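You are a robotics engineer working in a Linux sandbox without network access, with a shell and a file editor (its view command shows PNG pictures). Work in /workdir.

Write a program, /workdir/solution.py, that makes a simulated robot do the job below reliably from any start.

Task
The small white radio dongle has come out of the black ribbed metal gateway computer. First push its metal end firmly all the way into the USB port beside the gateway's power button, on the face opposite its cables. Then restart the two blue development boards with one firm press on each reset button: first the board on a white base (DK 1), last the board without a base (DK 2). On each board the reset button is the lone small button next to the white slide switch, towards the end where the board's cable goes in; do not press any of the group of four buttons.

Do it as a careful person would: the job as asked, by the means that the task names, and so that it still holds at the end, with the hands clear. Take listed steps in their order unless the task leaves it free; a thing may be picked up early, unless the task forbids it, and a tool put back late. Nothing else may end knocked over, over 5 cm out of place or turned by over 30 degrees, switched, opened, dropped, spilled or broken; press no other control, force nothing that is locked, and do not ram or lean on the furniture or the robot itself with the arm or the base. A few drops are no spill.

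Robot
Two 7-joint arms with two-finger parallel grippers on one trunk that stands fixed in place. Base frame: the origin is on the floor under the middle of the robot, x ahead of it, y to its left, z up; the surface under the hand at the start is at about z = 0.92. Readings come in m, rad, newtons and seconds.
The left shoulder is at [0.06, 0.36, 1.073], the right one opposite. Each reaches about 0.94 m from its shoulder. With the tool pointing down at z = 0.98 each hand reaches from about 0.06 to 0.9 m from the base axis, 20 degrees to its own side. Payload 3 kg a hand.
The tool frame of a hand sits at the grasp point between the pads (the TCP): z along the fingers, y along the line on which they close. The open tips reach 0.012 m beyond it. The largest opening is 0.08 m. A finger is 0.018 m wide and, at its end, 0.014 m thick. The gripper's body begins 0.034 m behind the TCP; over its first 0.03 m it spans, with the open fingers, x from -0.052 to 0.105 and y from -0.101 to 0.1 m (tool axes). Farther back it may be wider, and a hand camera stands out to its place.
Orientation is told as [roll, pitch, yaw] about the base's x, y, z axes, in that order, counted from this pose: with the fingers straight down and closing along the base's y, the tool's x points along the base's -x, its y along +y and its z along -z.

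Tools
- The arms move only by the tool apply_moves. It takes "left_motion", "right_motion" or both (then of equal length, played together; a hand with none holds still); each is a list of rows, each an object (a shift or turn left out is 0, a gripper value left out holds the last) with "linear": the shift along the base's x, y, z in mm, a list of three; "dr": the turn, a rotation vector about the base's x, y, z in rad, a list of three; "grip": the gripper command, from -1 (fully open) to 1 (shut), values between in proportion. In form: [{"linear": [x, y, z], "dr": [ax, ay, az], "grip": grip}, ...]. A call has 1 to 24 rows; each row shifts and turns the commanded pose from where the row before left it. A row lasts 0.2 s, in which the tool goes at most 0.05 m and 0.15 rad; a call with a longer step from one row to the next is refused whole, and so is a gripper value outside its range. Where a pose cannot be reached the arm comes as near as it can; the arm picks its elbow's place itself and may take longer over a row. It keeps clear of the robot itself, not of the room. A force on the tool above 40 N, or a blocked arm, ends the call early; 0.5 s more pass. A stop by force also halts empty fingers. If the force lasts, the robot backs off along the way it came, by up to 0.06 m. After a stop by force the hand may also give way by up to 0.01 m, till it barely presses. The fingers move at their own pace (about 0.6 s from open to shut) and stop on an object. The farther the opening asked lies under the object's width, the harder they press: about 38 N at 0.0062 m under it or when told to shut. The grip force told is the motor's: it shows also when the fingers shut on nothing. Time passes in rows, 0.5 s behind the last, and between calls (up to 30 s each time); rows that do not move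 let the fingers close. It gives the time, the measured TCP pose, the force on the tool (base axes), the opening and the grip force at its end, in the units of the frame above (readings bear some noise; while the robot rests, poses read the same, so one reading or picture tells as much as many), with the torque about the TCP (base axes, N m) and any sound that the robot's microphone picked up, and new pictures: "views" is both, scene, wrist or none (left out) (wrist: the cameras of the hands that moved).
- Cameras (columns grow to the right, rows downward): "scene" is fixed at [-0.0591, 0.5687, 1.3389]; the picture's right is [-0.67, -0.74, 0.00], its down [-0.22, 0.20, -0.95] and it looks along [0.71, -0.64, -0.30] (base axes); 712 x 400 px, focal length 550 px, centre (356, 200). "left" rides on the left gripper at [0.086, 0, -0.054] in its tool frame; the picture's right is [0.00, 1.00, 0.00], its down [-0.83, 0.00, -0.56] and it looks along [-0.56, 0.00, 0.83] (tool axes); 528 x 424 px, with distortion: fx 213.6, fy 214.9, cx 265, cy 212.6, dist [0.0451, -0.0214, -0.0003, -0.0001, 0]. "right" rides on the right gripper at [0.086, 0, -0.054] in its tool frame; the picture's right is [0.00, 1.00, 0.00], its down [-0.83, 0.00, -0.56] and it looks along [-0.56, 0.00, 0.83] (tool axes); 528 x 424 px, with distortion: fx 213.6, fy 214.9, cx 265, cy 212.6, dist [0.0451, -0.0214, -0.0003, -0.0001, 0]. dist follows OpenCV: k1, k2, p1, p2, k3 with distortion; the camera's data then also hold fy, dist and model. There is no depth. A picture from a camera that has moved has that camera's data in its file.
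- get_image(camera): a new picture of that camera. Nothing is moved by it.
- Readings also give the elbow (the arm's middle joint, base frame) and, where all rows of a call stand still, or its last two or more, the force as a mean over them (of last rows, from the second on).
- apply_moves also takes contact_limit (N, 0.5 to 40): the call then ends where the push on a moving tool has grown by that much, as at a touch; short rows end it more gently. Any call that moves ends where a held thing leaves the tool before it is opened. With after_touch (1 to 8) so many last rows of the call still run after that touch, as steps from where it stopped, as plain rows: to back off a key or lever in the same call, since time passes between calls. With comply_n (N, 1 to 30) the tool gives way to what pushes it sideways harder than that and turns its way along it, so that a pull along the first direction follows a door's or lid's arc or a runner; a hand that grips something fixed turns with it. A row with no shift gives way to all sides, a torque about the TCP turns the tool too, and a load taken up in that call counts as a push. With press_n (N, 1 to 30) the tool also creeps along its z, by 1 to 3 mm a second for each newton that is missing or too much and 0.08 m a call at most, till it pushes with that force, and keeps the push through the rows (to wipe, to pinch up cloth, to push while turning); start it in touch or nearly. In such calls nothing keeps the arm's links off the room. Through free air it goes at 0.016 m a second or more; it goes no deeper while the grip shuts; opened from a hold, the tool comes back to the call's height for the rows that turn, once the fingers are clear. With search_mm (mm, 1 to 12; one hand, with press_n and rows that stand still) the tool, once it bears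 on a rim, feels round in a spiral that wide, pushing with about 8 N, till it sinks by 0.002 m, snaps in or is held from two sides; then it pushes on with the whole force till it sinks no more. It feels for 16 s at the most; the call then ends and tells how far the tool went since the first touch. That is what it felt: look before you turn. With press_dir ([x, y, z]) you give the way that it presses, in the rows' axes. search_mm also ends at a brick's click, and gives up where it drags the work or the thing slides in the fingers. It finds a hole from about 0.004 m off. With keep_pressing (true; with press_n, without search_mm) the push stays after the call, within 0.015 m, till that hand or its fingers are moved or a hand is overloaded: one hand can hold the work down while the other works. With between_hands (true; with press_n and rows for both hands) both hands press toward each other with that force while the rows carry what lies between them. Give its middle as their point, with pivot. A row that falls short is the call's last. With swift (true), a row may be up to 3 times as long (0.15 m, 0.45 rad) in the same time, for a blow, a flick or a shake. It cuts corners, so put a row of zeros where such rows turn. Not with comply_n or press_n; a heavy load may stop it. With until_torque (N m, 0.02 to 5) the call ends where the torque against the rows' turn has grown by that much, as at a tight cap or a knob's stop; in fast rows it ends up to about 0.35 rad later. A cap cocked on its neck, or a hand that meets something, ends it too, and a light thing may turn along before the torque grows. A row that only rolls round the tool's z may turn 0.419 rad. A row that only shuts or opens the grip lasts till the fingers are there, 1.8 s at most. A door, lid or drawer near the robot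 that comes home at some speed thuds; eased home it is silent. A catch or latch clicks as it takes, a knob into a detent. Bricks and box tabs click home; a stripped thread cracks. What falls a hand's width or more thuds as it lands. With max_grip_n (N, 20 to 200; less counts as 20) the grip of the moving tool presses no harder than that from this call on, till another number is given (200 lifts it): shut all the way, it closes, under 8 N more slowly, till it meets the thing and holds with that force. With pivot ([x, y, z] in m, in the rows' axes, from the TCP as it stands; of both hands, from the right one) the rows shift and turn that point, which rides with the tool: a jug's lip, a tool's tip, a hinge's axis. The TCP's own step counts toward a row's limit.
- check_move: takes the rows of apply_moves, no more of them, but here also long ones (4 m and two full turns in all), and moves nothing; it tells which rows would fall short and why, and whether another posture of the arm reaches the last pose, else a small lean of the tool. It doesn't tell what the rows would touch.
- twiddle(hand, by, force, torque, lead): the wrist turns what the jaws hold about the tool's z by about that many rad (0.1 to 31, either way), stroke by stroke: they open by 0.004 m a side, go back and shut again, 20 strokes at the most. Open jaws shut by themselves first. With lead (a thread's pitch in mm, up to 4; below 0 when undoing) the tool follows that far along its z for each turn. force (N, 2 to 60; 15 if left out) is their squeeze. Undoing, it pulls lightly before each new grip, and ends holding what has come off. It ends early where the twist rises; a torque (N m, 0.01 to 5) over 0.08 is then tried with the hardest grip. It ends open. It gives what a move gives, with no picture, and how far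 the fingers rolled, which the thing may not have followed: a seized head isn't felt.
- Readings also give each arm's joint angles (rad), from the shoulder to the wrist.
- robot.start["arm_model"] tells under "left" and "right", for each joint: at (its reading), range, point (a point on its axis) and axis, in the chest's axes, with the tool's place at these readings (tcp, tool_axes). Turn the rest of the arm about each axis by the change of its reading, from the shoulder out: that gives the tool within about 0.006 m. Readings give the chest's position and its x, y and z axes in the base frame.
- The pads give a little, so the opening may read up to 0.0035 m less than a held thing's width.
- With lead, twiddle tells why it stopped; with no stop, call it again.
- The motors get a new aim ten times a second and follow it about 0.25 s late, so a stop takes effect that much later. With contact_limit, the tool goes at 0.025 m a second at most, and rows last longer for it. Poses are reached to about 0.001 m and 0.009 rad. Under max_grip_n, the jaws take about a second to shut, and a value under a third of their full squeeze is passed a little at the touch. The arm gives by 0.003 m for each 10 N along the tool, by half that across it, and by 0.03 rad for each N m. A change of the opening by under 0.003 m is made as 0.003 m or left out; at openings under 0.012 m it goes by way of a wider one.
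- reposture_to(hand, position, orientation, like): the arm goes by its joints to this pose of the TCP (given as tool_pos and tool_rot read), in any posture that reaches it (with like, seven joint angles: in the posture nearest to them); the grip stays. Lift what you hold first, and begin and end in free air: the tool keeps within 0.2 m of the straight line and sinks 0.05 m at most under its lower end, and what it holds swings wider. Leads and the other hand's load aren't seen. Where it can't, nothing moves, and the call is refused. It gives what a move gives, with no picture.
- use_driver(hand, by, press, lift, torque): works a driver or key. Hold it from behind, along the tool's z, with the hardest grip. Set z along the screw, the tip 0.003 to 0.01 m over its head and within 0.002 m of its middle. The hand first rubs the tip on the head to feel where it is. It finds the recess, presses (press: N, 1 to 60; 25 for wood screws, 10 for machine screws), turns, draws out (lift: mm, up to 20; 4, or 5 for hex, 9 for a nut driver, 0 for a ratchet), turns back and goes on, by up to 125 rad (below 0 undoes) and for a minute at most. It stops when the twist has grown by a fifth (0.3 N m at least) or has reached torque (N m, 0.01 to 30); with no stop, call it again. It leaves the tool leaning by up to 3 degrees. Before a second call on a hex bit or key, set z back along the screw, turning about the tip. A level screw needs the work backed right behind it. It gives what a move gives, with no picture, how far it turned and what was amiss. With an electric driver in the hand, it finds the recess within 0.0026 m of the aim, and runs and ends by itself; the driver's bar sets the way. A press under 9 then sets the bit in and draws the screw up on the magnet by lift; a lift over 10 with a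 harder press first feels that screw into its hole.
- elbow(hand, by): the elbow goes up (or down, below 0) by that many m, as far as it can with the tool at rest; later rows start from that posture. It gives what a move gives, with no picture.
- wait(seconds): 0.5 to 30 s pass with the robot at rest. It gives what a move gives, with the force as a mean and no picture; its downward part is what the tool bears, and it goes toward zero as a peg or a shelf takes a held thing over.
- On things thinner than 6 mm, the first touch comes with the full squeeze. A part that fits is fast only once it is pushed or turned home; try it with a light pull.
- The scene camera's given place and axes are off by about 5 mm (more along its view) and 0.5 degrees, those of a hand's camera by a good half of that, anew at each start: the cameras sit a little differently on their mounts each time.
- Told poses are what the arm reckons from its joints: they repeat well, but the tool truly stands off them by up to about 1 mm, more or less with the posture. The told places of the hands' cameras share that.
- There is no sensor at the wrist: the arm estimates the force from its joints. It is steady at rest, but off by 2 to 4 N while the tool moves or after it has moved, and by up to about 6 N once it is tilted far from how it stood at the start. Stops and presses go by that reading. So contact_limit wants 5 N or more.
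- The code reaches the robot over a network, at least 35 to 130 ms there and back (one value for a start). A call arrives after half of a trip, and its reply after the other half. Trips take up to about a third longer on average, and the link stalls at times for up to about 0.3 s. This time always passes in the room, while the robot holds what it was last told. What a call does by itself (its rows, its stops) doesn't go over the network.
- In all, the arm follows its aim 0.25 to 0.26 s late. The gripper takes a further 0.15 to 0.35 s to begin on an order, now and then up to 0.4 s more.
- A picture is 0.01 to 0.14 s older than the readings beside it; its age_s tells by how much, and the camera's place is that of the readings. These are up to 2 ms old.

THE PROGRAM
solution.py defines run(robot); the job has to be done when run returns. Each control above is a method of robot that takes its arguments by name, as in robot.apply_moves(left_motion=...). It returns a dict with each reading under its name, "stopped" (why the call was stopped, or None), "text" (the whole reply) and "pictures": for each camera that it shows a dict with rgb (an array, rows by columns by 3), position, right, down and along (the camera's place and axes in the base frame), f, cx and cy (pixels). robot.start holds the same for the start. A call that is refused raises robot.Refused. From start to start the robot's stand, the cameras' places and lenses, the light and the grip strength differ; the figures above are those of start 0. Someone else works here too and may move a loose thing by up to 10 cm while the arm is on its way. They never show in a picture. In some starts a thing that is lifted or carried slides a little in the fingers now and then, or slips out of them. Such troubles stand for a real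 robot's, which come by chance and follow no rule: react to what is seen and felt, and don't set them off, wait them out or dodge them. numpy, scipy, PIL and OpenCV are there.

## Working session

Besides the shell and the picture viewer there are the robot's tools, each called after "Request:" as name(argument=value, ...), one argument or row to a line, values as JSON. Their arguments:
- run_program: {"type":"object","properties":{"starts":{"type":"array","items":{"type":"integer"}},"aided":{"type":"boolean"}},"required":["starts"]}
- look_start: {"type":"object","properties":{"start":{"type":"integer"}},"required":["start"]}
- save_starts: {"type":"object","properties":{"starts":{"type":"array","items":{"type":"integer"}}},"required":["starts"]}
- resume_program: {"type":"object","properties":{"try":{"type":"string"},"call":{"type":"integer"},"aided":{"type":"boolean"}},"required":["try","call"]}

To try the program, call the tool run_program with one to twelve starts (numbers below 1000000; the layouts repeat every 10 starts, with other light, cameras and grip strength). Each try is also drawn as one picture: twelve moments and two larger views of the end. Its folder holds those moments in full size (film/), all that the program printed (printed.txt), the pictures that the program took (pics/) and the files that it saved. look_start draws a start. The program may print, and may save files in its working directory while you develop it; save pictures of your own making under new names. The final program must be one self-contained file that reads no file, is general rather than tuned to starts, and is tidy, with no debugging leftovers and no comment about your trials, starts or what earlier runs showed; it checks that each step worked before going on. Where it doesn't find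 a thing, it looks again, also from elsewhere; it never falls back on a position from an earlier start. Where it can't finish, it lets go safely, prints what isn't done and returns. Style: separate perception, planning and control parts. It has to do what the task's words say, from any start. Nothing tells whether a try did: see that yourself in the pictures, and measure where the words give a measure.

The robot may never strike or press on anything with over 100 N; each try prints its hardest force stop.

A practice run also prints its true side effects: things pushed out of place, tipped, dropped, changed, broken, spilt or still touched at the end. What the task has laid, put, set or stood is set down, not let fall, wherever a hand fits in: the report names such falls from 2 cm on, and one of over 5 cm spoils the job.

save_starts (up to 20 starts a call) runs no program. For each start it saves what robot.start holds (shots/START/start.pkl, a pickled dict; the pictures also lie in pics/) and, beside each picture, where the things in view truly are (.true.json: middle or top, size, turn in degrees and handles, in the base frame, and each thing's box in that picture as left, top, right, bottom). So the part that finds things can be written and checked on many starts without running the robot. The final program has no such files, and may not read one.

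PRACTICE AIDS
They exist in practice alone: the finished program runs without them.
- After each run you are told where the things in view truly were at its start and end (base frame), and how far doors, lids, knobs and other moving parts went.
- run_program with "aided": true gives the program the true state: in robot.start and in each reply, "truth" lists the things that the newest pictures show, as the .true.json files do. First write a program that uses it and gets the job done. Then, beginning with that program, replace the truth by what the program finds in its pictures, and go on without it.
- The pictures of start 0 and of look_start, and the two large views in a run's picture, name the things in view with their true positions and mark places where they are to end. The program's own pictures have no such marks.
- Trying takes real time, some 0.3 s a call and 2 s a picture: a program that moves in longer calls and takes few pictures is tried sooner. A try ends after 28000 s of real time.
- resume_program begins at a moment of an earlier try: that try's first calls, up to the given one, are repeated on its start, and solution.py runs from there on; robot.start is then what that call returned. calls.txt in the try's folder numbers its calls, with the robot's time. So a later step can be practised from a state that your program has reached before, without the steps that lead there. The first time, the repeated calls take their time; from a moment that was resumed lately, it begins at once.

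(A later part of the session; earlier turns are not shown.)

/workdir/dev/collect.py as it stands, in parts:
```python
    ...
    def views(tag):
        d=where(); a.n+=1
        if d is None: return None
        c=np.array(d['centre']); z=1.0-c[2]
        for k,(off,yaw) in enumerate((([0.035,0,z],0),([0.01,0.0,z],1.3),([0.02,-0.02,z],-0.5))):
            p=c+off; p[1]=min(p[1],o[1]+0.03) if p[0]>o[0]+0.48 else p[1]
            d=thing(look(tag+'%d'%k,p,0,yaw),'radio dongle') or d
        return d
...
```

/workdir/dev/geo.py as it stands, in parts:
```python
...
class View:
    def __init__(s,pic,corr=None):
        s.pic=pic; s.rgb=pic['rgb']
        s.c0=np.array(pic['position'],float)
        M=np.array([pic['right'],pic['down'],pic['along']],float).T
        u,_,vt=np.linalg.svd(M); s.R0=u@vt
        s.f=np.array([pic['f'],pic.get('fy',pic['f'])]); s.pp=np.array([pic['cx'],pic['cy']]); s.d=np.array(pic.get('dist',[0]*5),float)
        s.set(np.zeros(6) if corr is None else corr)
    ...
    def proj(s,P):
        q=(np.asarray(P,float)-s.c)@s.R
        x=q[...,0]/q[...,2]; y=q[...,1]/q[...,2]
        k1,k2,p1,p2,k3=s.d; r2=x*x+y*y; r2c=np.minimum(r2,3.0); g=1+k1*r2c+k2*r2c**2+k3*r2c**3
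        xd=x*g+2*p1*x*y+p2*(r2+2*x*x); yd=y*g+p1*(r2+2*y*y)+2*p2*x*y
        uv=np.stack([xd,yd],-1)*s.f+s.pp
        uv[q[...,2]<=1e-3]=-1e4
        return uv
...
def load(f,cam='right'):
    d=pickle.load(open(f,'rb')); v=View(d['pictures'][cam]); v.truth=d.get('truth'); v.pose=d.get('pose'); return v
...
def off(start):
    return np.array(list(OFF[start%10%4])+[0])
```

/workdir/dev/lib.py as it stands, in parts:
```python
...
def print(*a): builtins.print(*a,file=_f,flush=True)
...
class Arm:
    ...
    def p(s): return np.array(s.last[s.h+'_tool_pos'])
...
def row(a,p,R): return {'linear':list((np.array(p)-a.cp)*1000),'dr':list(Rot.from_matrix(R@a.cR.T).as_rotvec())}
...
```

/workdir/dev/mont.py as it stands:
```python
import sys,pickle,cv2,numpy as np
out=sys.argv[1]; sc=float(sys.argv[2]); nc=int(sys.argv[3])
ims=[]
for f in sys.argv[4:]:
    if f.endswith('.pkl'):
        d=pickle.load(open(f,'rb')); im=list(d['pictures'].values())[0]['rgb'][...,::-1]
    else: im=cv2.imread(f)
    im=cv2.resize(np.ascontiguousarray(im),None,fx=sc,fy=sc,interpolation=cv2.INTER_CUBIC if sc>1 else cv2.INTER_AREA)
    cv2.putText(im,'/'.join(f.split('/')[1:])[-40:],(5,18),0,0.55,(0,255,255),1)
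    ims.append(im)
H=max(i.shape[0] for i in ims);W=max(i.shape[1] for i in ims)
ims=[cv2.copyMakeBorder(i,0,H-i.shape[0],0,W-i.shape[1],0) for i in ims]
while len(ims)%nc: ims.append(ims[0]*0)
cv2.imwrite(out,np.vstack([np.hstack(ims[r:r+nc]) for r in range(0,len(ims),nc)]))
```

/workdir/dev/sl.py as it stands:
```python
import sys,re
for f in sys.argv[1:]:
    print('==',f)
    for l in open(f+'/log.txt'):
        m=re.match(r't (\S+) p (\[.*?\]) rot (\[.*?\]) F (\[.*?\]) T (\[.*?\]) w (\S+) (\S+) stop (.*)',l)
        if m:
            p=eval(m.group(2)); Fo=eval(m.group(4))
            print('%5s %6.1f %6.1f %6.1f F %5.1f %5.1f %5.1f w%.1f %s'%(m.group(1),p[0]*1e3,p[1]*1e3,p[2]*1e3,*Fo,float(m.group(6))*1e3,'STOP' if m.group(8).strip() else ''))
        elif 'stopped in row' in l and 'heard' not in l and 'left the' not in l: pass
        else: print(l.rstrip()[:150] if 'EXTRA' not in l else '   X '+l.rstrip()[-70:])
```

View /workdir/v1.png

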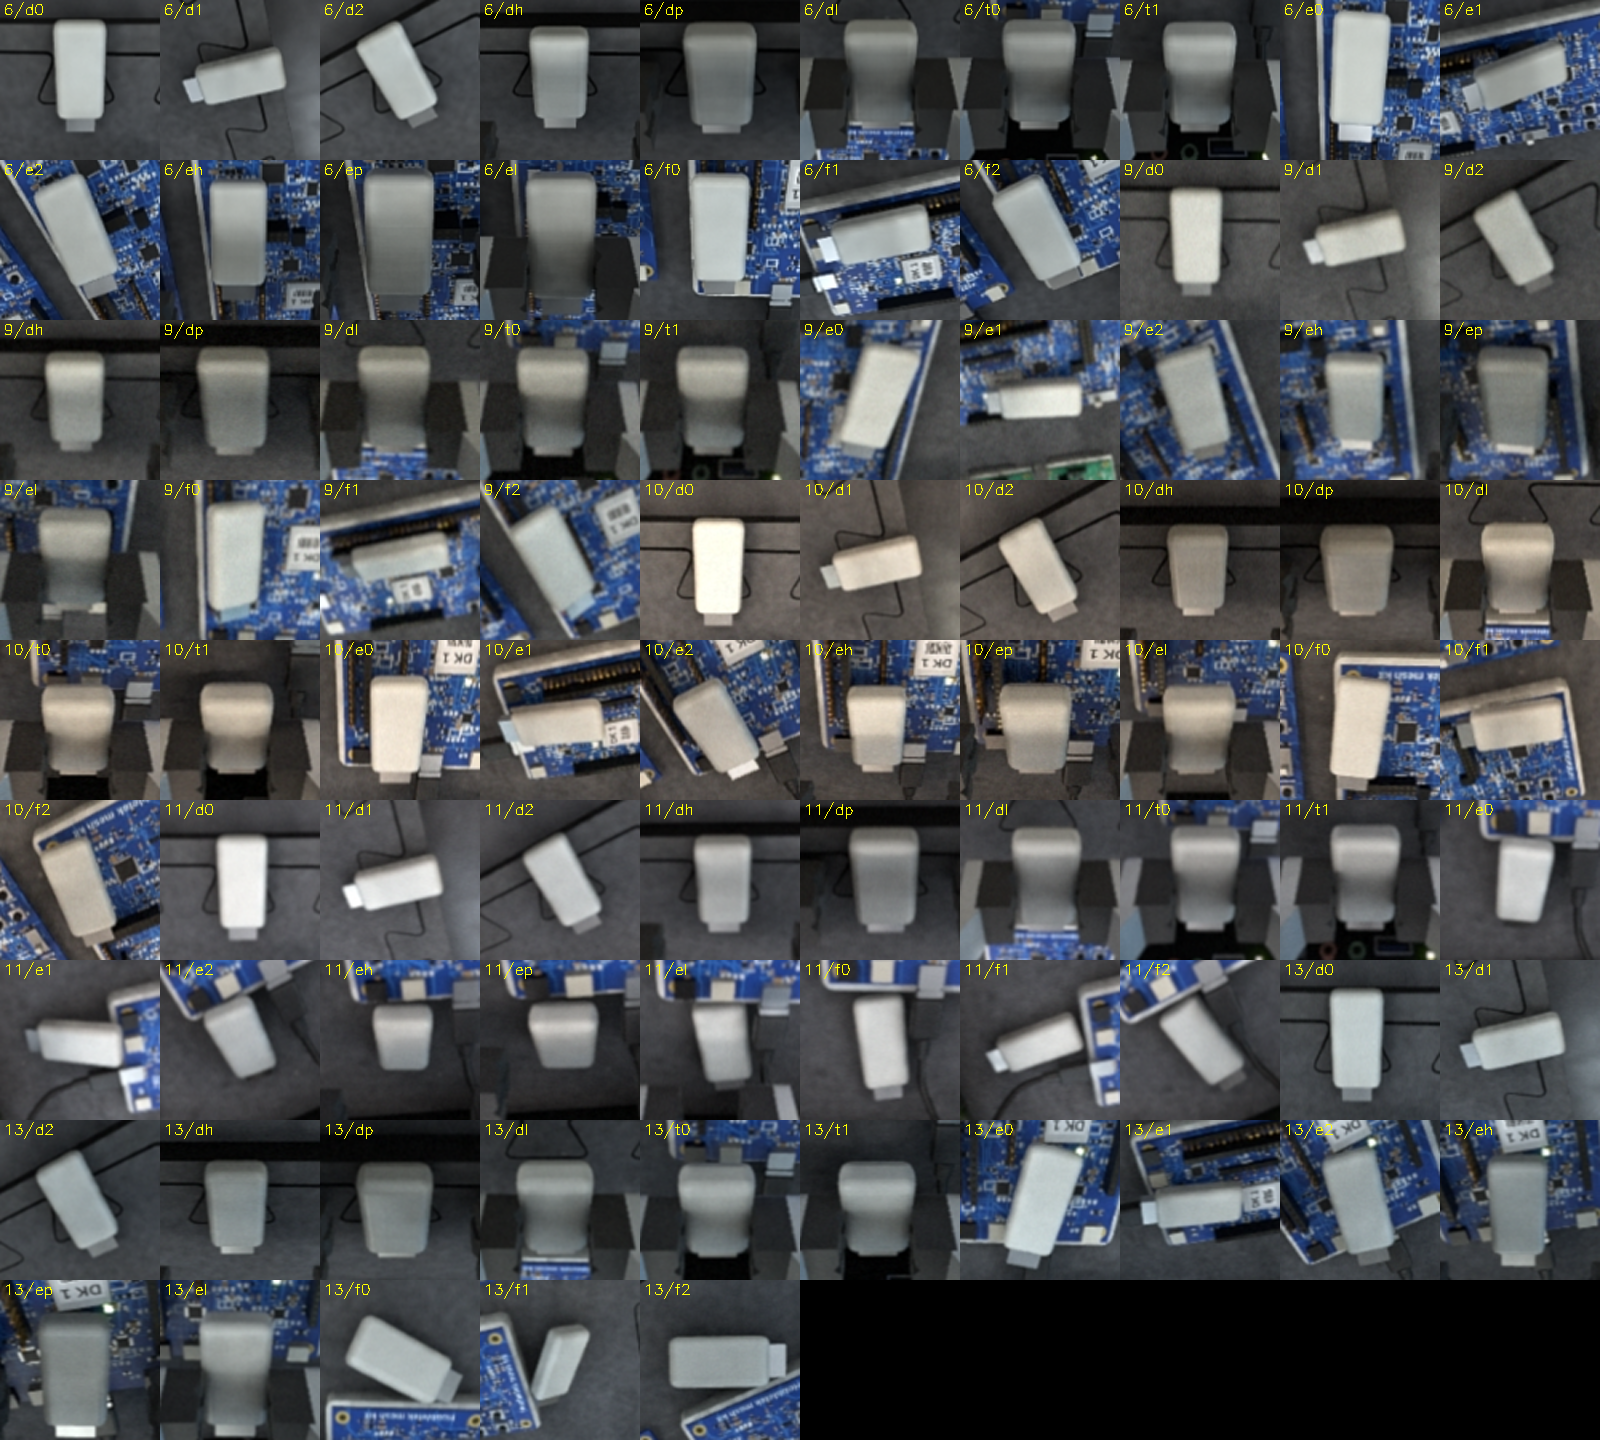

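```bash
cd /workdir; python dev/sl.py runs/017_start11 | grep -v TRUE | sed -n '26,46p'; grep EXTRA runs/017_start11/log.txt | cut -c1-400
```

```text
 44.2  565.7  -67.2  956.4 F   0.8  -2.3  -0.7 w18.2 
 45.2  558.0  -63.0  965.2 F   0.7  -0.6   0.0 w18.2 
 46.4  558.2  -62.8  965.4 F   0.8  -0.5  -0.1 w32.2 
 48.0  559.1  -63.4  995.6 F   1.1  -2.0  -0.9 w80.0 
 48.7  558.7  -63.4 1000.4 F   0.8  -0.9  -0.4 w80.0 
 50.3  390.3  -98.8 1099.9 F   1.8  -1.2   0.2 w80.0 
 52.2  592.8  -68.9 1000.5 F   0.5  -0.8  -0.4 w80.0 
 55.1  567.8  -68.5  999.9 F   0.9  -1.7   0.7 w80.0 
 58.8  578.1  -87.1 1000.2 F   0.1  -0.2  -0.8 w80.0 
 60.2  562.1  -66.6 1000.3 F   0.4  -0.8   0.5 w40.0 
 61.2  562.1  -66.3  966.5 F   0.2   1.3   0.5 w40.0 
 62.1  561.3  -66.5  948.9 F  -0.4  -1.2   0.5 w40.0 
 63.2  562.2  -66.9  948.3 F  -0.4  -0.5   0.1 w40.0 STOP
 64.3  562.1  -66.8  948.5 F  -0.4  -0.8  -0.4 w18.2 STOP
 65.2  562.4  -65.9  963.9 F   0.0  -0.9  -1.5 w17.9 
   X    EXTRA ['stops so far: 1, the hardest at 40 N']
 66.0  561.9  -65.8  964.3 F   0.6  -1.4  -0.3 w17.9 
   X    EXTRA ['stops so far: 1, the hardest at 40 N']
 67.3  501.6  -59.0  964.4 F   1.1  -0.3   0.6 w17.9 
   X    EXTRA ['stops so far: 1, the hardest at 40 N']
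 68.3  501.6  -59.0  964.6 F   0.9  -0.3   0.8 w32.0 
   EXTRA ["stopped in row 1 (right hand): the force on the tool changed by as much as was asked; the commanded pose now lies on the row's line, as far along as the tool got"]
   EXTRA ['stops so far: 1, the hardest at 40 N', 'stopped in row 1 (right hand): the force on the tool passed its limit at 40 N (the readings are from after the stop); the commanded pose is now the measured one']
   EXTRA ['stops so far: 1, the hardest at 40 N']
   EXTRA ['stops so far: 1, the hardest at 40 N']
   EXTRA ['stops so far: 1, the hardest at 40 N']
   EXTRA ['stops so far: 1, the hardest at 40 N']
   EXTRA ['stops so far: 1, the hardest at 40 N']
   EXTRA ['stops so far: 1, the hardest at 40 N']
   EXTRA ['stops so far: 1, the hardest at 40 N']
   EXTRA ['stops so far: 1, the hardest at 40 N']
   EXTRA ['stops so far: 1, the hardest at 40 N']
   EXTRA ['stops so far: 1, the hardest at 40 N']
```

```bash
cd /workdir; grep -E "^t 6[3-7]" runs/017_start11/log.txt | cut -c1-220; python dev/mont.py v1.png 1.0 3 runs/017_start11/{ep,ec,el}.pkl; python - <<'E'
import pickle
for n in ('ep','ec','el'):
    d=pickle.load(open(f'/workdir/runs/017_start11/{n}.pkl','rb')); T=d['truth']; T=T['things'] if isinstance(T,dict) else T
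    print(n,[ (t['name'],t['centre'],t.get('yaw'),t.get('tilt'),t.get('size')) for t in T if t['name'] in('radio dongle','board plug')], [t.get('corners') for t in T if t['name']=='board cable'])
E
```

```text
t 63.2 p [0.5622, -0.0669, 0.9483] rot [0.002, -0.004, -0.106] F [-0.4, -0.5, 0.1] T [-0.06, -0.16, -0.07] w 0.04 0.1 stop stopped in row 1 (right hand): the force on the tool changed
t 64.3 p [0.5621, -0.0668, 0.9485] rot [0.002, -0.004, -0.106] F [-0.4, -0.8, -0.4] T [0.05, -0.13, -0.08] w 0.0182 0.0 stop stopped in row 1 (right hand): the force on the tool passed 
t 65.2 p [0.5624, -0.0659, 0.9639] rot [0.002, -0.002, -0.106] F [0.0, -0.9, -1.5] T [-0.06, -0.02, -0.07] w 0.0179 0.0 stop 
t 66.0 p [0.5619, -0.0658, 0.9643] rot [0.002, -0.004, 0.004] F [0.6, -1.4, -0.3] T [0.09, -0.07, 0.03] w 0.0179 0.0 stop 
t 67.3 p [0.5016, -0.059, 0.9644] rot [-0.004, -0.011, -0.066] F [1.1, -0.3, 0.6] T [-0.02, 0.06, -0.16] w 0.0179 0.0 stop 
ep [('radio dongle', [0.558, -0.069, 0.931], -95.0, 69, [0.019, 0.009, 0.038]), ('board plug', [0.555, -0.045, 0.932], 89.0, 90, [0.01, 0.006, 0.022]), ('board plug', [0.548, -0.128, 0.925], 89.0, 90, [0.01, 0.006, 0.022])] [[[0.79, -0.043, 0.948], [0.623, 0.039, 0.922], [0.566, -0.046, 0.932], [0.787, -0.059, 0.96]]]
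ec [('radio dongle', [0.564, -0.061, 0.924], -82.0, 90, [0.019, 0.009, 0.038]), ('board plug', [0.554, -0.045, 0.932], 88.0, 90, [0.01, 0.006, 0.022]), ('board plug', [0.548, -0.128, 0.925], 89.0, 90, [0.01, 0.006, 0.022])] [[[0.79, -0.043, 0.948], [0.623, 0.039, 0.922], [0.566, -0.046, 0.932], [0.787, -0.059, 0.96]]]
el [('radio dongle', [0.564, -0.061, 0.924], -82.0, 90, [0.019, 0.009, 0.038]), ('board plug', [0.554, -0.045, 0.932], 88.0, 90, [0.01, 0.006, 0.022]), ('board plug', [0.548, -0.128, 0.925], 89.0, 90, [0.01, 0.006, 0.022])] [[[0.79, -0.043, 0.948], [0.623, 0.039, 0.922], [0.566, -0.046, 0.932], [0.787, -0.059, 0.96]]]
```

View /workdir/v1.png

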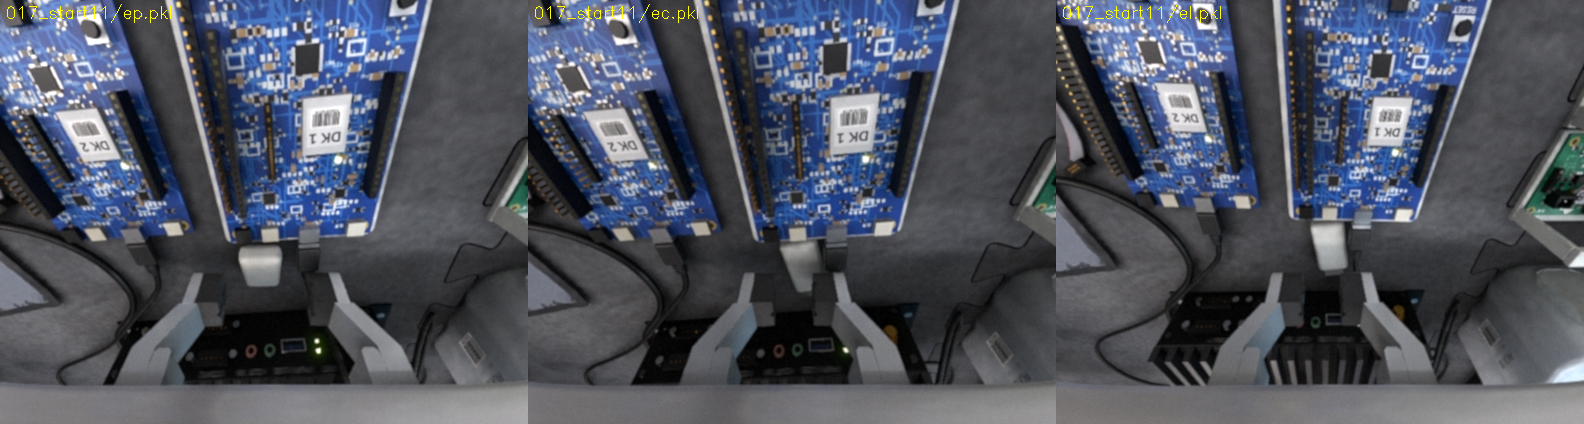

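```bash
cd /workdir; cat > dev/t0.py <<'E'
import sys; sys.path.insert(0,'dev')
from geo import *
ims=[]
for st in (6,9,10,11,13):
    o=off(st); row=[]
    for n in ('s0','v0','v3','v4','g0','g1','g2','t0','t1'):
        v=load(f'runs/017_start{st}/{n}.pkl'); uv=v.proj((o+[0.711,0.05,0.9445])[None])[0]
        im=cv2.getRectSubPix(np.ascontiguousarray(v.rgb[...,::-1]),(58,44),tuple(map(float,np.round(uv)+.5)))
        row.append(cv2.resize(im,None,fx=3,fy=3,interpolation=cv2.INTER_NEAREST))
        if n in('s0','g0'):
            y,x=np.unravel_index(im[...,1].argmax(),im.shape[:2]); print(st,n,[tuple(map(int,im[y,x+k,::-1])) for k in range(0,5) if x+k<58])
    ims.append(np.hstack(row))
cv2.imwrite('v1.png',np.vstack(ims))
E
python dev/t0.py
```

```text
6 s0 [(222, 226, 206), (81, 85, 68), (10, 13, 3), (16, 19, 14), (25, 28, 24)]
6 g0 [(238, 251, 200), (238, 250, 203), (216, 228, 185), (57, 69, 35), (10, 22, 0)]
9 s0 [(142, 143, 105), (124, 124, 86), (70, 69, 41), (26, 25, 10), (22, 22, 12)]
9 g0 [(255, 255, 254), (229, 232, 220), (140, 146, 128), (50, 59, 36), (22, 31, 6)]
10 s0 [(176, 173, 159), (104, 103, 87), (33, 37, 21), (14, 17, 6), (23, 24, 18)]
10 g0 [(241, 243, 219), (191, 195, 171), (75, 80, 56), (17, 26, 1), (12, 23, 2)]
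11 s0 [(203, 202, 157), (137, 136, 98), (52, 53, 31), (24, 27, 15), (23, 25, 19)]
11 g0 [(255, 253, 240), (242, 240, 227), (180, 181, 164), (96, 99, 81), (37, 46, 24)]
13 s0 [(185, 190, 168), (107, 113, 93), (28, 34, 20), (13, 19, 9), (20, 26, 20)]
13 g0 [(249, 255, 238), (196, 204, 188), (86, 96, 80), (18, 30, 11), (14, 28, 6)]
```

View /workdir/v1.png

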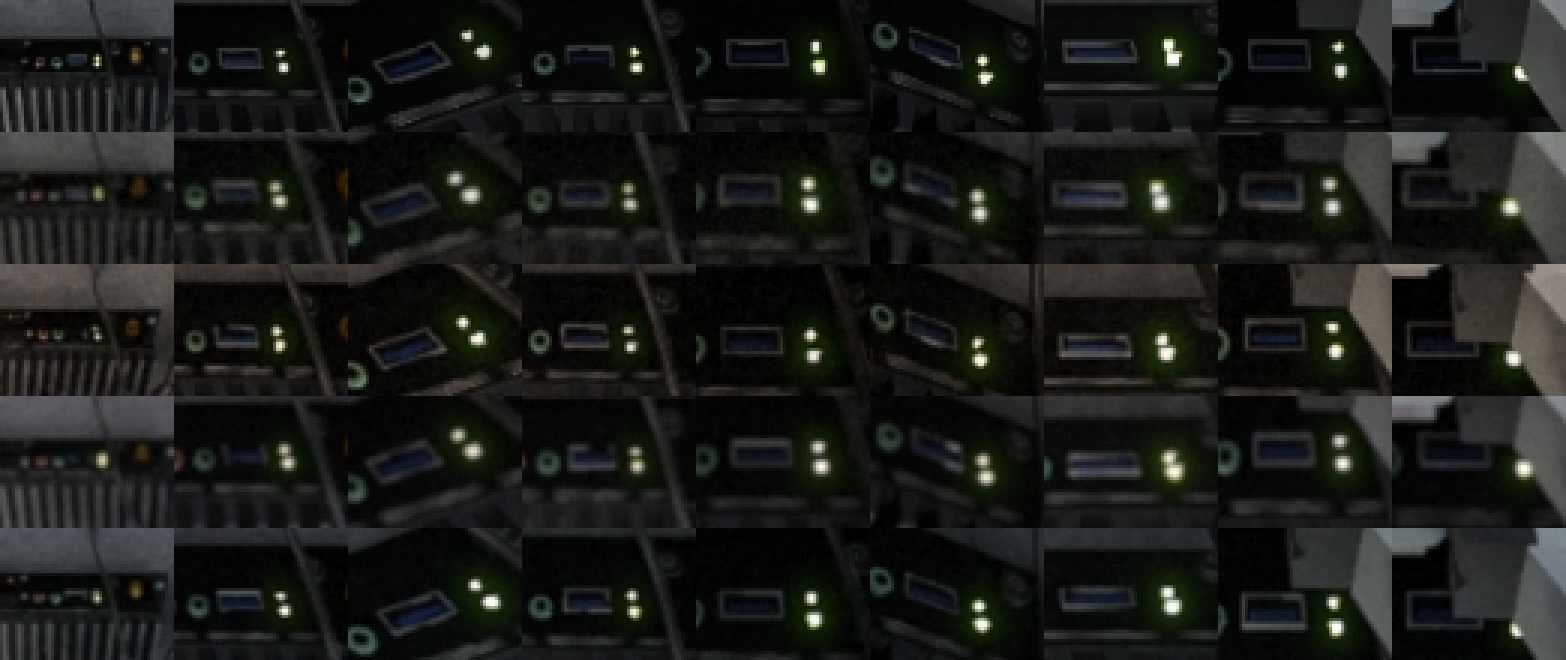

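```bash
cd /workdir; cat > dev/p1_base.py <<'E'
"""Plug the radio dongle into the gateway, then restart DK 1 and DK 2.

The right hand does the job and its wrist camera does the looking; the left
hand is parked.  The file has four parts: the shapes of the things, perception
(pictures to poses), planning (poses to hand poses) and control (the motions and
the checks after each of them).  Lengths are in metres, angles in radians.
"""

import itertools
from dataclasses import dataclass, field
from functools import cached_property

import cv2
import numpy as np
from scipy.optimize import least_squares, minimize
from scipy.spatial.transform import Rotation

MM = 0.001
UP = np.array([0.0, 0.0, 1.0])


# =============================================================================
# Geometry and the shapes of the things
# =============================================================================

@dataclass(frozen=True)
class Pose:
    """A frame: its origin, and its axes as the columns of a matrix."""

    pos: np.ndarray
    rot: np.ndarray = field(default_factory=lambda: np.eye(3))

    @staticmethod
    def of(pos, roll=0.0, pitch=0.0, yaw=0.0):
        return Pose(np.array(pos, float), Rotation.from_euler("xyz", [roll, pitch, yaw]).as_matrix())

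    def __matmul__(self, other):
        return Pose(self.points(other.pos), self.rot @ other.rot)

    def inverse(self):
        return Pose(-self.rot.T @ self.pos, self.rot.T)

    def points(self, local):
        """Points given in this frame, told in its parent's."""
        return self.pos + np.asarray(local, float) @ self.rot.T

    def local(self, points):
        """Points given in the parent's frame, told in this one."""
        return (np.asarray(points, float) - self.pos) @ self.rot

    def nudged(self, step):
        """Shifted by step[:3] and turned by step[3:], both in its own axes."""
        return self @ Pose(np.asarray(step[:3]), Rotation.from_rotvec(step[3:]).as_matrix())

    def shifted(self, shift):
        return Pose(self.pos + shift, self.rot)

    def at_height(self, z):
        return Pose(np.array([self.pos[0], self.pos[1], z]), self.rot)

    @property
    def yaw(self):
        return float(np.arctan2(self.rot[1, 0], self.rot[0, 0]))

    @property
    def dip(self):
        """How far the x axis points below the level."""
        return float(-np.arcsin(np.clip(self.rot[2, 0], -1, 1)))


def grid(xs, ys, z=0.0):
    """Points of a level plane; x grows along the columns and y along the rows."""
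    x, y = np.meshgrid(xs, ys)
    return np.stack([x, y, np.full_like(x, z)], axis=-1)


def unit(vectors):
    return vectors / np.maximum(np.linalg.norm(vectors, axis=-1, keepdims=True), 1e-12)


def rounded_box(size, corner, edge):
    """Surface points that span a box with rounded corners and rounded upper and lower edges."""
    half = np.array(size) / 2
    points = []
    for signs in itertools.product((-1, 1), repeat=3):
        for around, rise in itertools.product(np.linspace(0, np.pi / 2, 5), np.linspace(0, np.pi / 2, 4)):
            reach = corner - edge + edge * np.cos(rise)
            offset = [reach * np.cos(around), reach * np.sin(around), edge * np.sin(rise)]
            points.append(signs * (half - [corner, corner, edge] + offset))
    return np.array(points)


TABLE_Z = 0.92  # roughly, as the robot's description gives it; working heights are measured

# Dongle frame: middle of the white body, x toward the metal end, z across the thickness.
DONGLE_SIZE = np.array([38, 19, 9]) * MM
DONGLE_HULL = rounded_box(DONGLE_SIZE, corner=3.5 * MM, edge=2 * MM)
METAL_END_SIZE = np.array([6.5, 12, 4.5]) * MM

# Board frame: middle of the circuit board's upper face, x toward the cable.
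BOARD_SIZE = np.array([136, 64]) * MM
RESET_BUTTON = np.array([-7.5, 26, 3.5]) * MM
BUTTONS = np.vstack([RESET_BUTTON, np.array([[-52.5, 26, 3.5], [-40.3, 26, 3.5],
                                             [-52.5, 15.7, 3.5], [-40.3, 15.7, 3.5]]) * MM])

# Port frame: middle of the port's mouth, x into the gateway, z up.
GATEWAY_LEDS = np.array([[0, 14.3, 3.0], [0, 14.3, -2.0]]) * MM
GATEWAY_BOX = np.array([0, 122, -110, 53, 23]) * MM  # x from, x to, y from, y to, top
E
cat > dev/p2_cam.py <<'E'


# =============================================================================
# Perception
# =============================================================================

class View:
    """One picture of the wrist camera, with the camera's geometry."""

    FINGER_ROW, BODY_ROW = 0.645, 0.92  # where the fingers and the hand's body begin, in picture heights
    FINGER_RANGE = 0.105                # from the camera to the fingers

    def __init__(self, picture, opening, mount):
        self.rgb = np.asarray(picture["rgb"], np.float32)[..., :3]
        self.focal = np.array([picture["f"], picture.get("fy", picture["f"])], float)
        self.centre = np.array([picture["cx"], picture["cy"]], float)
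        self.dist = np.array(picture.get("dist", np.zeros(5)), float)
        self.opening = opening
        axes = np.array([picture["right"], picture["down"], picture["along"]], float).T
        self.told = Pose(np.array(picture["position"], float), Rotation.from_matrix(axes).as_matrix())
        self.remount(mount)

    def remount(self, mount):
        """Correct the told camera pose by the error of the camera's mount."""
        self.pose = self.told.nudged(mount)

    def project(self, points):
        seen = self.pose.local(points)
        depth = np.maximum(seen[..., 2], 1e-3)
        x, y = seen[..., 0] / depth, seen[..., 1] / depth
        k1, k2, p1, p2, k3 = self.dist
        r2 = np.minimum(x * x + y * y, 3.0)
        gain = 1 + r2 * (k1 + r2 * (k2 + r2 * k3))
        bent = np.stack([x * gain + 2 * p1 * x * y + p2 * (r2 + 2 * x * x),
                         y * gain + 2 * p2 * x * y + p1 * (r2 + 2 * y * y)], axis=-1)
        return bent * self.focal + self.centre

    def bearings(self, pixels):
        """Unit rays through the pixels, in the camera's axes."""
        pixels = np.asarray(pixels, float)
        flat = ((pixels - self.centre) / self.focal).reshape(-1, 1, 2)
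        flat = cv2.undistortPointsIter(flat, np.eye(3), self.dist, None, None, (3, 30, 1e-9))
        return unit(np.insert(flat.reshape(pixels.shape), 2, 1.0, axis=-1))

    def on_level(self, pixels, z):
        """Where the rays through the pixels come down to the height z."""
        rays = self.bearings(pixels) @ self.pose.rot.T
        return self.pose.pos + rays * (z - self.pose.pos[2]) / np.minimum(rays[..., 2:], -0.05)

    def shows(self, pixels):
        """Which pixels lie in the picture and are not covered by the hand itself."""
        rows, columns = self.rgb.shape[:2]
        u, v = pixels[..., 0], pixels[..., 1]
        between = np.abs(u - self.centre[0]) < self.focal[0] * self.opening / 2 / self.FINGER_RANGE
        last_row = np.where(between, self.BODY_ROW, self.FINGER_ROW) * rows
        return (u > 2) & (u < columns - 3) & (v > 2) & (v < last_row)

    def look_up(self, image, points):
        """The image's values at the places of the points, and which of these it shows."""
        pixels = self.project(points)
        return sample(image, pixels), self.shows(pixels)

    @cached_property
    def pale(self):
        """Log of the weakest colour: high on white things, low on dark or coloured ones."""
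        return np.log(blur(self.rgb, 0.6).min(axis=2) + 20)

    @cached_property
    def glow(self):
        """How far each pixel outshines a black surround."""
        green = self.rgb[..., 1]
        return np.maximum(blur(green, 1.0) - 2.0 * cv2.medianBlur(green.astype(np.uint8), 13), 0)


def blur(image, sigma):
    return cv2.GaussianBlur(image, (0, 0), sigma)


def sample(image, pixels):
    """The image's values between its pixels."""
    where = np.clip(pixels, -10, 1e4).astype(np.float32)
    where = where.reshape(-1, where.shape[-2] if where.ndim > 1 else 1, 2)
    values = cv2.remap(image, where, None, cv2.INTER_LINEAR, borderMode=cv2.BORDER_REPLICATE)
    return values.reshape(pixels.shape[:-1] + image.shape[2:])


def disc(radius):
    return cv2.getStructuringElement(cv2.MORPH_ELLIPSE, (2 * radius + 1, 2 * radius + 1))


def summit(before, at, after):
    """Offset of a parabola's top from the middle one of three samples."""
    return np.clip((before - after) / (2 * np.minimum(before - 2 * at + after, -1e-9)), -1, 1)


def peaks(image, radius, floor):
    """The image's local maxima over the floor as (column, row), the highest first."""
    rows, columns = np.nonzero((image >= cv2.dilate(image, disc(radius))) & (image > floor))
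    order = np.argsort(-image[rows, columns])
    return np.stack([columns, rows], axis=1)[order]


def blueness(rgb):
    return (rgb[..., 2] - rgb[..., 0]) / (rgb[..., 2] + rgb[..., 0] + 30)


def table_map(view, z, cell):
    """The points of the level z around the camera's foot, for a top-down picture."""
    return grid(np.arange(-0.15, 0.45, cell), np.arange(-0.4, 0.4, cell), z) + [*view.pose.pos[:2], 0]


# ---- the camera's mount -----------------------------------------------------

def track_board_texture(views, middle):
    """Follow corners on the blue boards through the views: rows of (corner, view, column, row)."""
    cell, patch, reach = 0.5 * MM, 8, 24
    span = np.arange(-0.11, 0.11, cell)
    plane = middle.points(grid(span, span))
    tops = [view.look_up(view.rgb, plane) for view in views]
    details = [blur(rgb[..., 0], 0.8) - blur(rgb[..., 0], 5) for rgb, _ in tops]
    mask = (blur(blueness(tops[0][0]), 5) > 0.15) & tops[0][1]
    mask &= np.pad(np.ones(np.subtract(mask.shape, 2 * (patch + reach)), bool), patch + reach)
    corners = cv2.goodFeaturesToTrack(details[0], 300, 0.03, 8, mask=mask.astype(np.uint8))

    def around(image, x, y, radius):
        return image[y - radius:y + radius + 1, x - radius:x + radius + 1]

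    sightings = []
    for corner, (x, y) in enumerate([] if corners is None else corners.reshape(-1, 2).astype(int)):
        for index, (view, detail, (_, shown)) in enumerate(zip(views, details, tops)):
            match = cv2.matchTemplate(around(detail, x, y, patch + reach), around(details[0], x, y, patch),
                                      cv2.TM_CCOEFF_NORMED)
            _, best, _, (a, b) = cv2.minMaxLoc(match)
            if best < 0.8 or not (0 < a < 2 * reach and 0 < b < 2 * reach):
                continue
            if around(shown, x + a - reach, y + b - reach, patch).all():
                shift = [a - reach + summit(*match[b, a - 1:a + 2]), b - reach + summit(*match[b - 1:b + 2, a]), 0]
                sightings.append([corner, index, *view.project(plane[y, x] + middle.rot @ shift * cell)])
    return np.array(sightings).reshape(-1, 4)


def calibrate_mount(views, middle):
    """The error of the camera's mount that makes the views agree best, or None."""
    sightings = track_board_texture(views, middle)
    corner = sightings[:, 0].astype(int)
    sightings = sightings[np.bincount(corner)[corner] >= 3]
    if len(sightings) < 100:
        return None
    corner = np.unique(sightings[:, 0], return_inverse=True)[1]
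    index = sightings[:, 1].astype(int)
    bearings = views[0].bearings(sightings[:, 2:])
    weight = np.ones(len(sightings))

    def misses(mount):
        """By how many pixels each sighting misses its triangulated corner."""
        cameras = [view.told.nudged(mount) for view in views]
        origins = np.array([camera.pos for camera in cameras])[index]
        rays = np.einsum("nij,nj->ni", np.array([camera.rot for camera in cameras])[index], bearings)
        across = (np.eye(3) - rays[:, :, None] * rays[:, None, :]) * weight[:, None, None]
        matrix, vector = np.zeros((corner.max() + 1, 3, 3)), np.zeros((corner.max() + 1, 3, 1))
        np.add.at(matrix, corner, across)
        np.add.at(vector, corner, across @ origins[..., None])
        points = np.linalg.solve(matrix + 1e-12 * np.eye(3), vector)[corner, :, 0]
        return (unit(points - origins) - rays) * views[0].focal[0]

    def residuals(mount):
        return np.r_[(misses(mount) * np.sqrt(weight)[:, None]).ravel() / 0.3, mount[:3] / (3 * MM), mount[3:] / 0.005]

    mount = np.zeros(6)
    for _ in range(6):
        mount = least_squares(residuals, mount, x_scale=1e-3, max_nfev=4).x
        miss = np.linalg.norm(misses(mount), axis=1)
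        weight = 1 / (1 + (miss / (2 * max(np.median(miss), 0.1))) ** 2) ** 2
    return mount if np.median(miss) < 0.6 else None


# ---- the boards -------------------------------------------------------------

def spot_boards(view):
    """Rough poses of the blue, board-sized patches; either end may be the cable's."""
    cell = 1.5 * MM
    plane = table_map(view, TABLE_Z + 8 * MM, cell)
    rgb, shown = view.look_up(view.rgb, plane)
    blue = ((blur(blueness(rgb), 1.0) > 0.15) & shown).astype(np.uint8)
    blue = cv2.morphologyEx(cv2.morphologyEx(blue, cv2.MORPH_CLOSE, disc(1)), cv2.MORPH_OPEN, disc(2))
    found = []
    for contour in cv2.findContours(blue, cv2.RETR_EXTERNAL, cv2.CHAIN_APPROX_SIMPLE)[0]:
        (x, y), size, angle = cv2.minAreaRect(contour)
        length, width = np.array(sorted(size, reverse=True)) * cell / BOARD_SIZE
        if 0.8 < length < 1.2 and 0.7 < width < 1.3 and cv2.contourArea(contour) > 0.55 * np.prod(size):
            yaw = np.radians(angle + 90 * (size[0] < size[1]))
            found.append(Pose.of(plane[0, 0] + [x * cell, y * cell, 0], yaw=(yaw + np.pi / 2) % np.pi - np.pi / 2))
    return found


def spot_masts(view):
    """Floor points under the antennas: these stand well inside the outline of the green sensor boards."""
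    cell = 3 * MM
    plane = table_map(view, TABLE_Z + 8 * MM, cell)
    rgb, shown = view.look_up(view.rgb, plane)
    green = (rgb[..., 1] - rgb[..., 0] > 0.2 * rgb[..., 1] + 8) & (rgb[..., 1] > 1.08 * rgb[..., 2]) & shown
    green = cv2.morphologyEx(green.astype(np.uint8), cv2.MORPH_CLOSE, disc(6))
    return plane[cv2.erode(green, disc(4)) > 0][:, :2]


def button_template(cell):
    """A push button from above: a dark round cap on a light square."""
    x, y = np.meshgrid(*[np.arange(-4 * MM, 4.01 * MM, cell)] * 2)
    look = np.where(np.maximum(abs(x), abs(y)) < 3.2 * MM, 1.0, 0.3)
    look[np.hypot(x, y) < 2.1 * MM] = 0.0
    return blur(look.astype(np.float32), 0.5 * MM / cell)


def match_buttons(views, guess, reach, heights):
    """The board pose near the guess at which the views show its five buttons best, with their match."""
    cell = 0.5 * MM
    template = button_template(cell)
    pivot = BUTTONS.mean(axis=0)
    half = np.ceil((np.abs(BUTTONS - pivot).max(axis=0)[:2] + reach + 12 * MM) / cell).astype(int)
    patch = grid(np.arange(-half[0], half[0] + 1) * cell, np.arange(-half[1], half[1] + 1) * cell) + pivot
    steps, border = int(reach / cell), len(template) // 2
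    best_pose, best_match = guess, np.full(len(BUTTONS), -1.0)
    for z in heights:
        level = guess.at_height(z)
        total, count = 0, 0
        for view in views:
            rgb, shown = view.look_up(view.rgb, level.points(patch))
            shown = shown[border:-border, border:-border]
            total = total + cv2.matchTemplate(rgb[..., 0], template, cv2.TM_CCOEFF_NORMED) * shown
            count = count + shown
        response = (total / np.maximum(count, len(views) / 2)).astype(np.float32)
        for turn in np.radians(np.arange(-8, 8.1, 1)):
            spots = Pose.of((0, 0, 0), yaw=turn).points(BUTTONS - pivot)[:, :2] / cell + half - border
            windows = np.array([cv2.getRectSubPix(response, (2 * steps + 1,) * 2, tuple(spot)) for spot in spots])
            row, column = np.unravel_index(windows.sum(axis=0).argmax(), windows.shape[1:])
            if windows[:, row, column].sum() > best_match.sum():
                shift = np.array([column - steps, row - steps, 0]) * cell
                best_pose = level @ Pose.of(pivot + shift, yaw=turn) @ Pose(-pivot)
                best_match = windows[:, row, column]
    return best_pose, best_match


def locate_board(views, guess):
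    """The exact pose of the board near a rough one, or None if its buttons aren't seen."""
    heights = TABLE_Z + np.arange(-4, 22, 2) * MM
    ends = [match_buttons(views, guess @ Pose.of((0, 0, 0), yaw=yaw), 14 * MM, heights) for yaw in (0, np.pi)]
    pose, _ = max(ends, key=lambda end: end[1].sum())
    pose, match = match_buttons(views, pose, 3 * MM, pose.pos[2] + np.arange(-2, 2.1, 0.5) * MM)
    return pose if np.median(match) > 0.45 else None


def rim_paleness(views, board):
    """How much paler the band around the circuit board is than the mat beyond it."""
    along = np.linspace(-0.45, 0.45, 30) * BOARD_SIZE[0]
    across = BOARD_SIZE[1] / 2 + np.array([0.5, 1.25, 2, 8]) * MM
    steps = []
    for view, side in itertools.product(views, (-1, 1)):
        pale, shown = view.look_up(view.pale, board.points(grid(along, side * across, -2 * MM)))
        steps.extend((pale[:3].max(axis=0) - pale[3])[shown.all(axis=0)])
    return float(np.median(steps)) if steps else 0.0
E
cat > dev/tb.py <<'E'
import sys,pickle,time,glob,numpy as np,cv2,os
os.chdir('/workdir')
np.set_printoptions(precision=2,suppress=True,linewidth=170)
def build(parts):
    src=''.join(open(f'dev/{p}').read() for p in parts); open('dev/_m.py','w').write(src)
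build(sorted(f for f in os.listdir('dev') if f[0]=='p' and f[1].isdigit()))
sys.path.insert(0,'dev')
from _m import *
OFF={0:(0,0),1:(-.1,-.1),2:(-.05,-.1),3:(-.05,-.05)}
def off(start): return np.array(list(OFF[start%10%4])+[0])
def L(f,mount=np.zeros(6),opening=0.08):
    d=pickle.load(open(f,'rb')); v=View(d['pictures']['right'],opening,mount); T=d.get('truth'); v.truth=T['things'] if isinstance(T,dict) else T
    v.hand=Pose(d['pose'][0],d['pose'][1]@np.diag([-1,1,-1.])); return v
def true(v,name):
    l=[t for t in v.truth if t['name']==name]; return l[0] if l else None
E
cat > dev/t1.py <<'E'
from tb import *
for st in range(6,14):
    o=off(st); s=L(f'runs/017_start{st}/s0.pkl'); B=spot_boards(s); m=spot_masts(s)-o[:2]
    print(st,[((b.pos-o)[:2]*1e3,round(np.degrees(b.yaw),1)) for b in B],'masts',len(m),m.min(0)*1e3,m.max(0)*1e3)
    if st in (7,8,12): continue
    V=[L(f'runs/017_start{st}/v{k}.pkl') for k in range(5)]
    t=time.time(); mount=calibrate_mount(V,Pose.of(np.mean([b.pos for b in B],0),yaw=B[0].yaw)); print('  mount',mount*1e3,time.time()-t); np.save(f'dev/mount{st}.npy',mount)
    for v in V: v.remount(mount)
    for b in B:
        t=time.time(); p=locate_board(V,b); t=time.time()-t
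        _,m=match_buttons(V,p,0.001,[p.pos[2]]); _,m2=match_buttons(V,b@Pose.of((0,0,0),yaw=np.pi),0.014,TABLE_Z+np.arange(-4,22,2)*MM)
        print('  board',(p.pos-o)*1e3,round(np.degrees(p.yaw),1),'reset',(p.points(RESET_BUTTON)-o)*1e3,m,'wrong',np.median(m2).round(2),'rim',round(rim_paleness(V,p),2),round(t,1))
E
python dev/t1.py
```

```text
6 [(array([569.22,  52.37]), np.float64(-0.8)), (array([561.35, -28.71]), np.float64(-1.7))] masts 1083 [556.7 156.5] [619.7 324.5]
  mount [-0.16  1.99  1.64  1.36  5.    3.25] 0.2948112487792969
  board [571.73  52.83 929.5 ] -0.8 reset [564.6   78.94 933.  ] [0.45 0.68 0.7  0.74 0.7 ] wrong 0.18 rim 0.75 0.3
  board [567.31 -30.38 922.5 ] -1.7 reset [560.56  -4.18 926.  ] [0.59 0.8  0.8  0.75 0.74] wrong 0.17 rim -0.13 0.3
7 [(array([577.28,  51.94]), np.float64(-1.5)), (array([568.83, -30.48]), np.float64(-1.5))] masts 843 [562.2 155.4] [631.2 329.4]
8 [(array([574.31,  54.07]), np.float64(-1.5)), (array([563.38, -28.08]), np.float64(-1.6))] masts 1019 [557.3 157.3] [620.3 328.3]
9 [(array([572.4,  51.4]), np.float64(0.0)), (array([565.21, -28.68]), np.float64(-1.5))] masts 287 [558.9 157.9] [618.9 325.9]
  mount [ 0.86 -0.74 -0.52 -3.2  -2.04 -2.19] 0.2506077289581299
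  board [571.52  51.23 929.  ] -1.0 reset [564.48  77.36 932.5 ] [0.51 0.68 0.71 0.7  0.65] wrong 0.25 rim 0.71 0.3
  board [567.13 -31.73 923.  ] -1.5 reset [560.33  -5.54 926.5 ] [0.62 0.77 0.8  0.76 0.78] wrong 0.21 rim -0.13 0.3
10 [] masts 620 [562.4 154.4] [616.4 328.4]
numpy/_core/fromnumeric.py:3860: RuntimeWarning: Mean of empty slice.
  return _methods._mean(a, axis=axis, dtype=dtype,
numpy/_core/_methods.py:144: RuntimeWarning: invalid value encountered in scalar divide
  ret = ret.dtype.type(ret / rcount)
Traceback (most recent call last):
  File "/workdir/dev/t1.py", line 7, in <module>
    t=time.time(); mount=calibrate_mount(V,Pose.of(np.mean([b.pos for b in B],0),yaw=B[0].yaw)); print('  mount',mount*1e3,time.time()-t); np.save(f'dev/mount{st}.npy',mount)
                                                                                     ~^^^
IndexError: list index out of range
```

```bash
cd /workdir; python - <<'E'
import re
s=open('dev/p2_cam.py').read()
s=s.replace('''        self.rgb = np.asarray(picture["rgb"], np.float32)[..., :3]
''','''        self.rgb = white_balanced(np.asarray(picture["rgb"], np.float32)[..., :3])
''')
s=s.replace('''def blur(image, sigma):''','''def white_balanced(rgb):
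    """The picture without its colour cast, judged by the nearly grey pixels."""
    pixels = rgb[::3, ::3].reshape(-1, 3) + 1
    level = pixels.mean(axis=1)
    grey = (level > np.median(level) / 2) & (np.ptp(pixels, axis=1) <= 0.45 * level)
    cast = np.median(pixels[grey] / level[grey, None], axis=0) if grey.any() else 1.0
    return np.minimum(rgb / cast, 255).astype(np.float32)


def blur(image, sigma):''')
open('dev/p2_cam.py','w').write(s)
E
cat > dev/t2.py <<'E'
from tb import *
ims=[]
for st in range(6,14):
    o=off(st); s=L(f'runs/017_start{st}/s0.pkl'); pl=grid(np.arange(0.40,0.78,0.0015),np.arange(-0.2,0.36,0.0015),0.928)+o
    rgb,sh=s.look_up(s.rgb,pl); b=blur(blueness(rgb),1)
    print(st,'blue on board',np.percentile(b[(abs(pl[...,0]-o[0]-0.568)<0.06)&(abs(pl[...,1]-o[1]+0.03)<0.025)],[10,50,90]),'bag',np.percentile(b[(abs(pl[...,0]-o[0]-0.6)<0.05)&(abs(pl[...,1]-o[1]+0.16)<0.03)],[10,50,90]))
    im=rgb.astype(np.uint8)[...,::-1].copy(); 
    for p in spot_masts(s): im[int((p[1]-pl[0,0,1])/0.0015),int((p[0]-pl[0,0,0])/0.0015)]=(0,0,255)
    ims.append(np.vstack([im,cv2.cvtColor(np.clip(b*500,0,255).astype(np.uint8),cv2.COLOR_GRAY2BGR)[60:220]]))
cv2.imwrite('v1.png',np.vstack([np.hstack(ims[:4]),np.hstack(ims[4:])]))
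E
python dev/t2.py; python dev/t1.py
```

```text
6 blue on board [0.12 0.24 0.35] bag [-0.    0.03  0.04]
7 blue on board [0.13 0.24 0.33] bag [-0.01  0.02  0.03]
8 blue on board [0.16 0.26 0.36] bag [-0.    0.02  0.04]
9 blue on board [0.11 0.23 0.32] bag [-0.01  0.02  0.04]
10 blue on board [0.15 0.25 0.34] bag [0.   0.01 0.04]
11 blue on board [0.1  0.22 0.32] bag [-0.    0.01  0.04]
12 blue on board [0.12 0.25 0.36] bag [-0.    0.03  0.04]
13 blue on board [0.13 0.24 0.34] bag [-0.01  0.02  0.03]
6 [(array([569.23,  52.29]), np.float64(-0.8)), (array([561.46, -29.17]), np.float64(-1.7))] masts 844 [556.7 156.5] [619.7 324.5]
  mount [-0.19  1.86  1.69  0.82  5.17  3.08] 0.27835750579833984
  board [571.74  52.76 929.5 ] -0.8 reset [564.6   78.86 933.  ] [0.43 0.68 0.7  0.74 0.7 ] wrong 0.19 rim 0.73 0.3
  board [567.43 -30.35 922.5 ] -1.7 reset [560.72  -4.13 926.  ] [0.51 0.79 0.79 0.79 0.76] wrong 0.18 rim -0.13 0.3
7 [(array([577.06,  51.92]), np.float64(-1.5)), (array([568.83, -30.49]), np.float64(-1.5))] masts 816 [565.2 155.4] [628.2 329.4]
8 [(array([573.67,  54.23]), np.float64(-0.9)), (array([563.43, -28.47]), np.float64(-1.6))] masts 1002 [557.3 157.3] [620.3 328.3]
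9 [(array([572.15,  51.83]), np.float64(-0.9)), (array([565.02, -28.12]), np.float64(-1.6))] masts 285 [558.9 157.9] [618.9 325.9]
  mount [ 0.81 -0.76 -0.53 -3.3  -1.77 -2.24] 0.2557494640350342
  board [571.64  51.33 929.  ] -0.9 reset [564.55  77.45 932.5 ] [0.46 0.68 0.7  0.69 0.64] wrong 0.2 rim 0.71 0.3
  board [567.43 -31.69 923.  ] -1.6 reset [560.64  -5.5  926.5 ] [0.5  0.78 0.77 0.82 0.82] wrong 0.22 rim -0.14 0.3
10 [(array([577.32,  53.2 ]), np.float64(-1.5)), (array([567.69, -29.66]), np.float64(-0.8))] masts 1013 [562.4 154.4] [625.4 328.4]
  mount [-0.35 -2.41 -0.52 -3.16  1.54 -1.56] 0.24960041046142578
  board [573.26  50.81 930.  ] -1.5 reset [566.45  77.   933.5 ] [0.55 0.66 0.69 0.67 0.64] wrong 0.17 rim 0.7 0.3
  board [569.27 -31.86 922.5 ] -1.8 reset [562.58  -5.64 926.  ] [0.67 0.79 0.8  0.73 0.71] wrong 0.15 rim -0.18 0.3
11 [(array([574.85,  53.95]), np.float64(0.0)), (array([567.86, -25.79]), np.float64(-0.9))] masts 251 [560.6 156.7] [620.6 324.7]
  mount [-0.29 -0.07 -4.52 -1.25  0.89  4.03] 0.24448561668395996
  board [572.96  53.28 930.  ] -1.0 reset [565.92  79.41 933.5 ] [0.57 0.67 0.71 0.72 0.67] wrong 0.17 rim 0.71 0.3
  board [569.31 -29.32 923.  ] -0.9 reset [562.21  -3.2  926.5 ] [0.68 0.78 0.78 0.77 0.73] wrong 0.2 rim -0.13 0.3
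12 [(array([569.11,  50.83]), np.float64(-1.5)), (array([561.5 , -31.21]), np.float64(-0.9))] masts 1090 [553.5 155.1] [616.5 329.1]
13 [(array([574.65,  52.85]), np.float64(0.0)), (array([566.71, -29.76]), np.float64(-1.5))] masts 879 [560.4 155.6] [626.4 329.6]
  mount [ 0.64 -0.24  3.77  2.52 -1.41 -1.89] 0.24701714515686035
  board [572.76  51.68 930.  ] -1.0 reset [565.72  77.81 933.5 ] [0.5  0.67 0.61 0.71 0.63] wrong 0.22 rim 0.73 0.3
  board [568.67 -31.31 923.5 ] -1.5 reset [561.86  -5.12 927.  ] [0.58 0.8  0.8  0.81 0.78] wrong 0.16 rim -0.19 0.3
```

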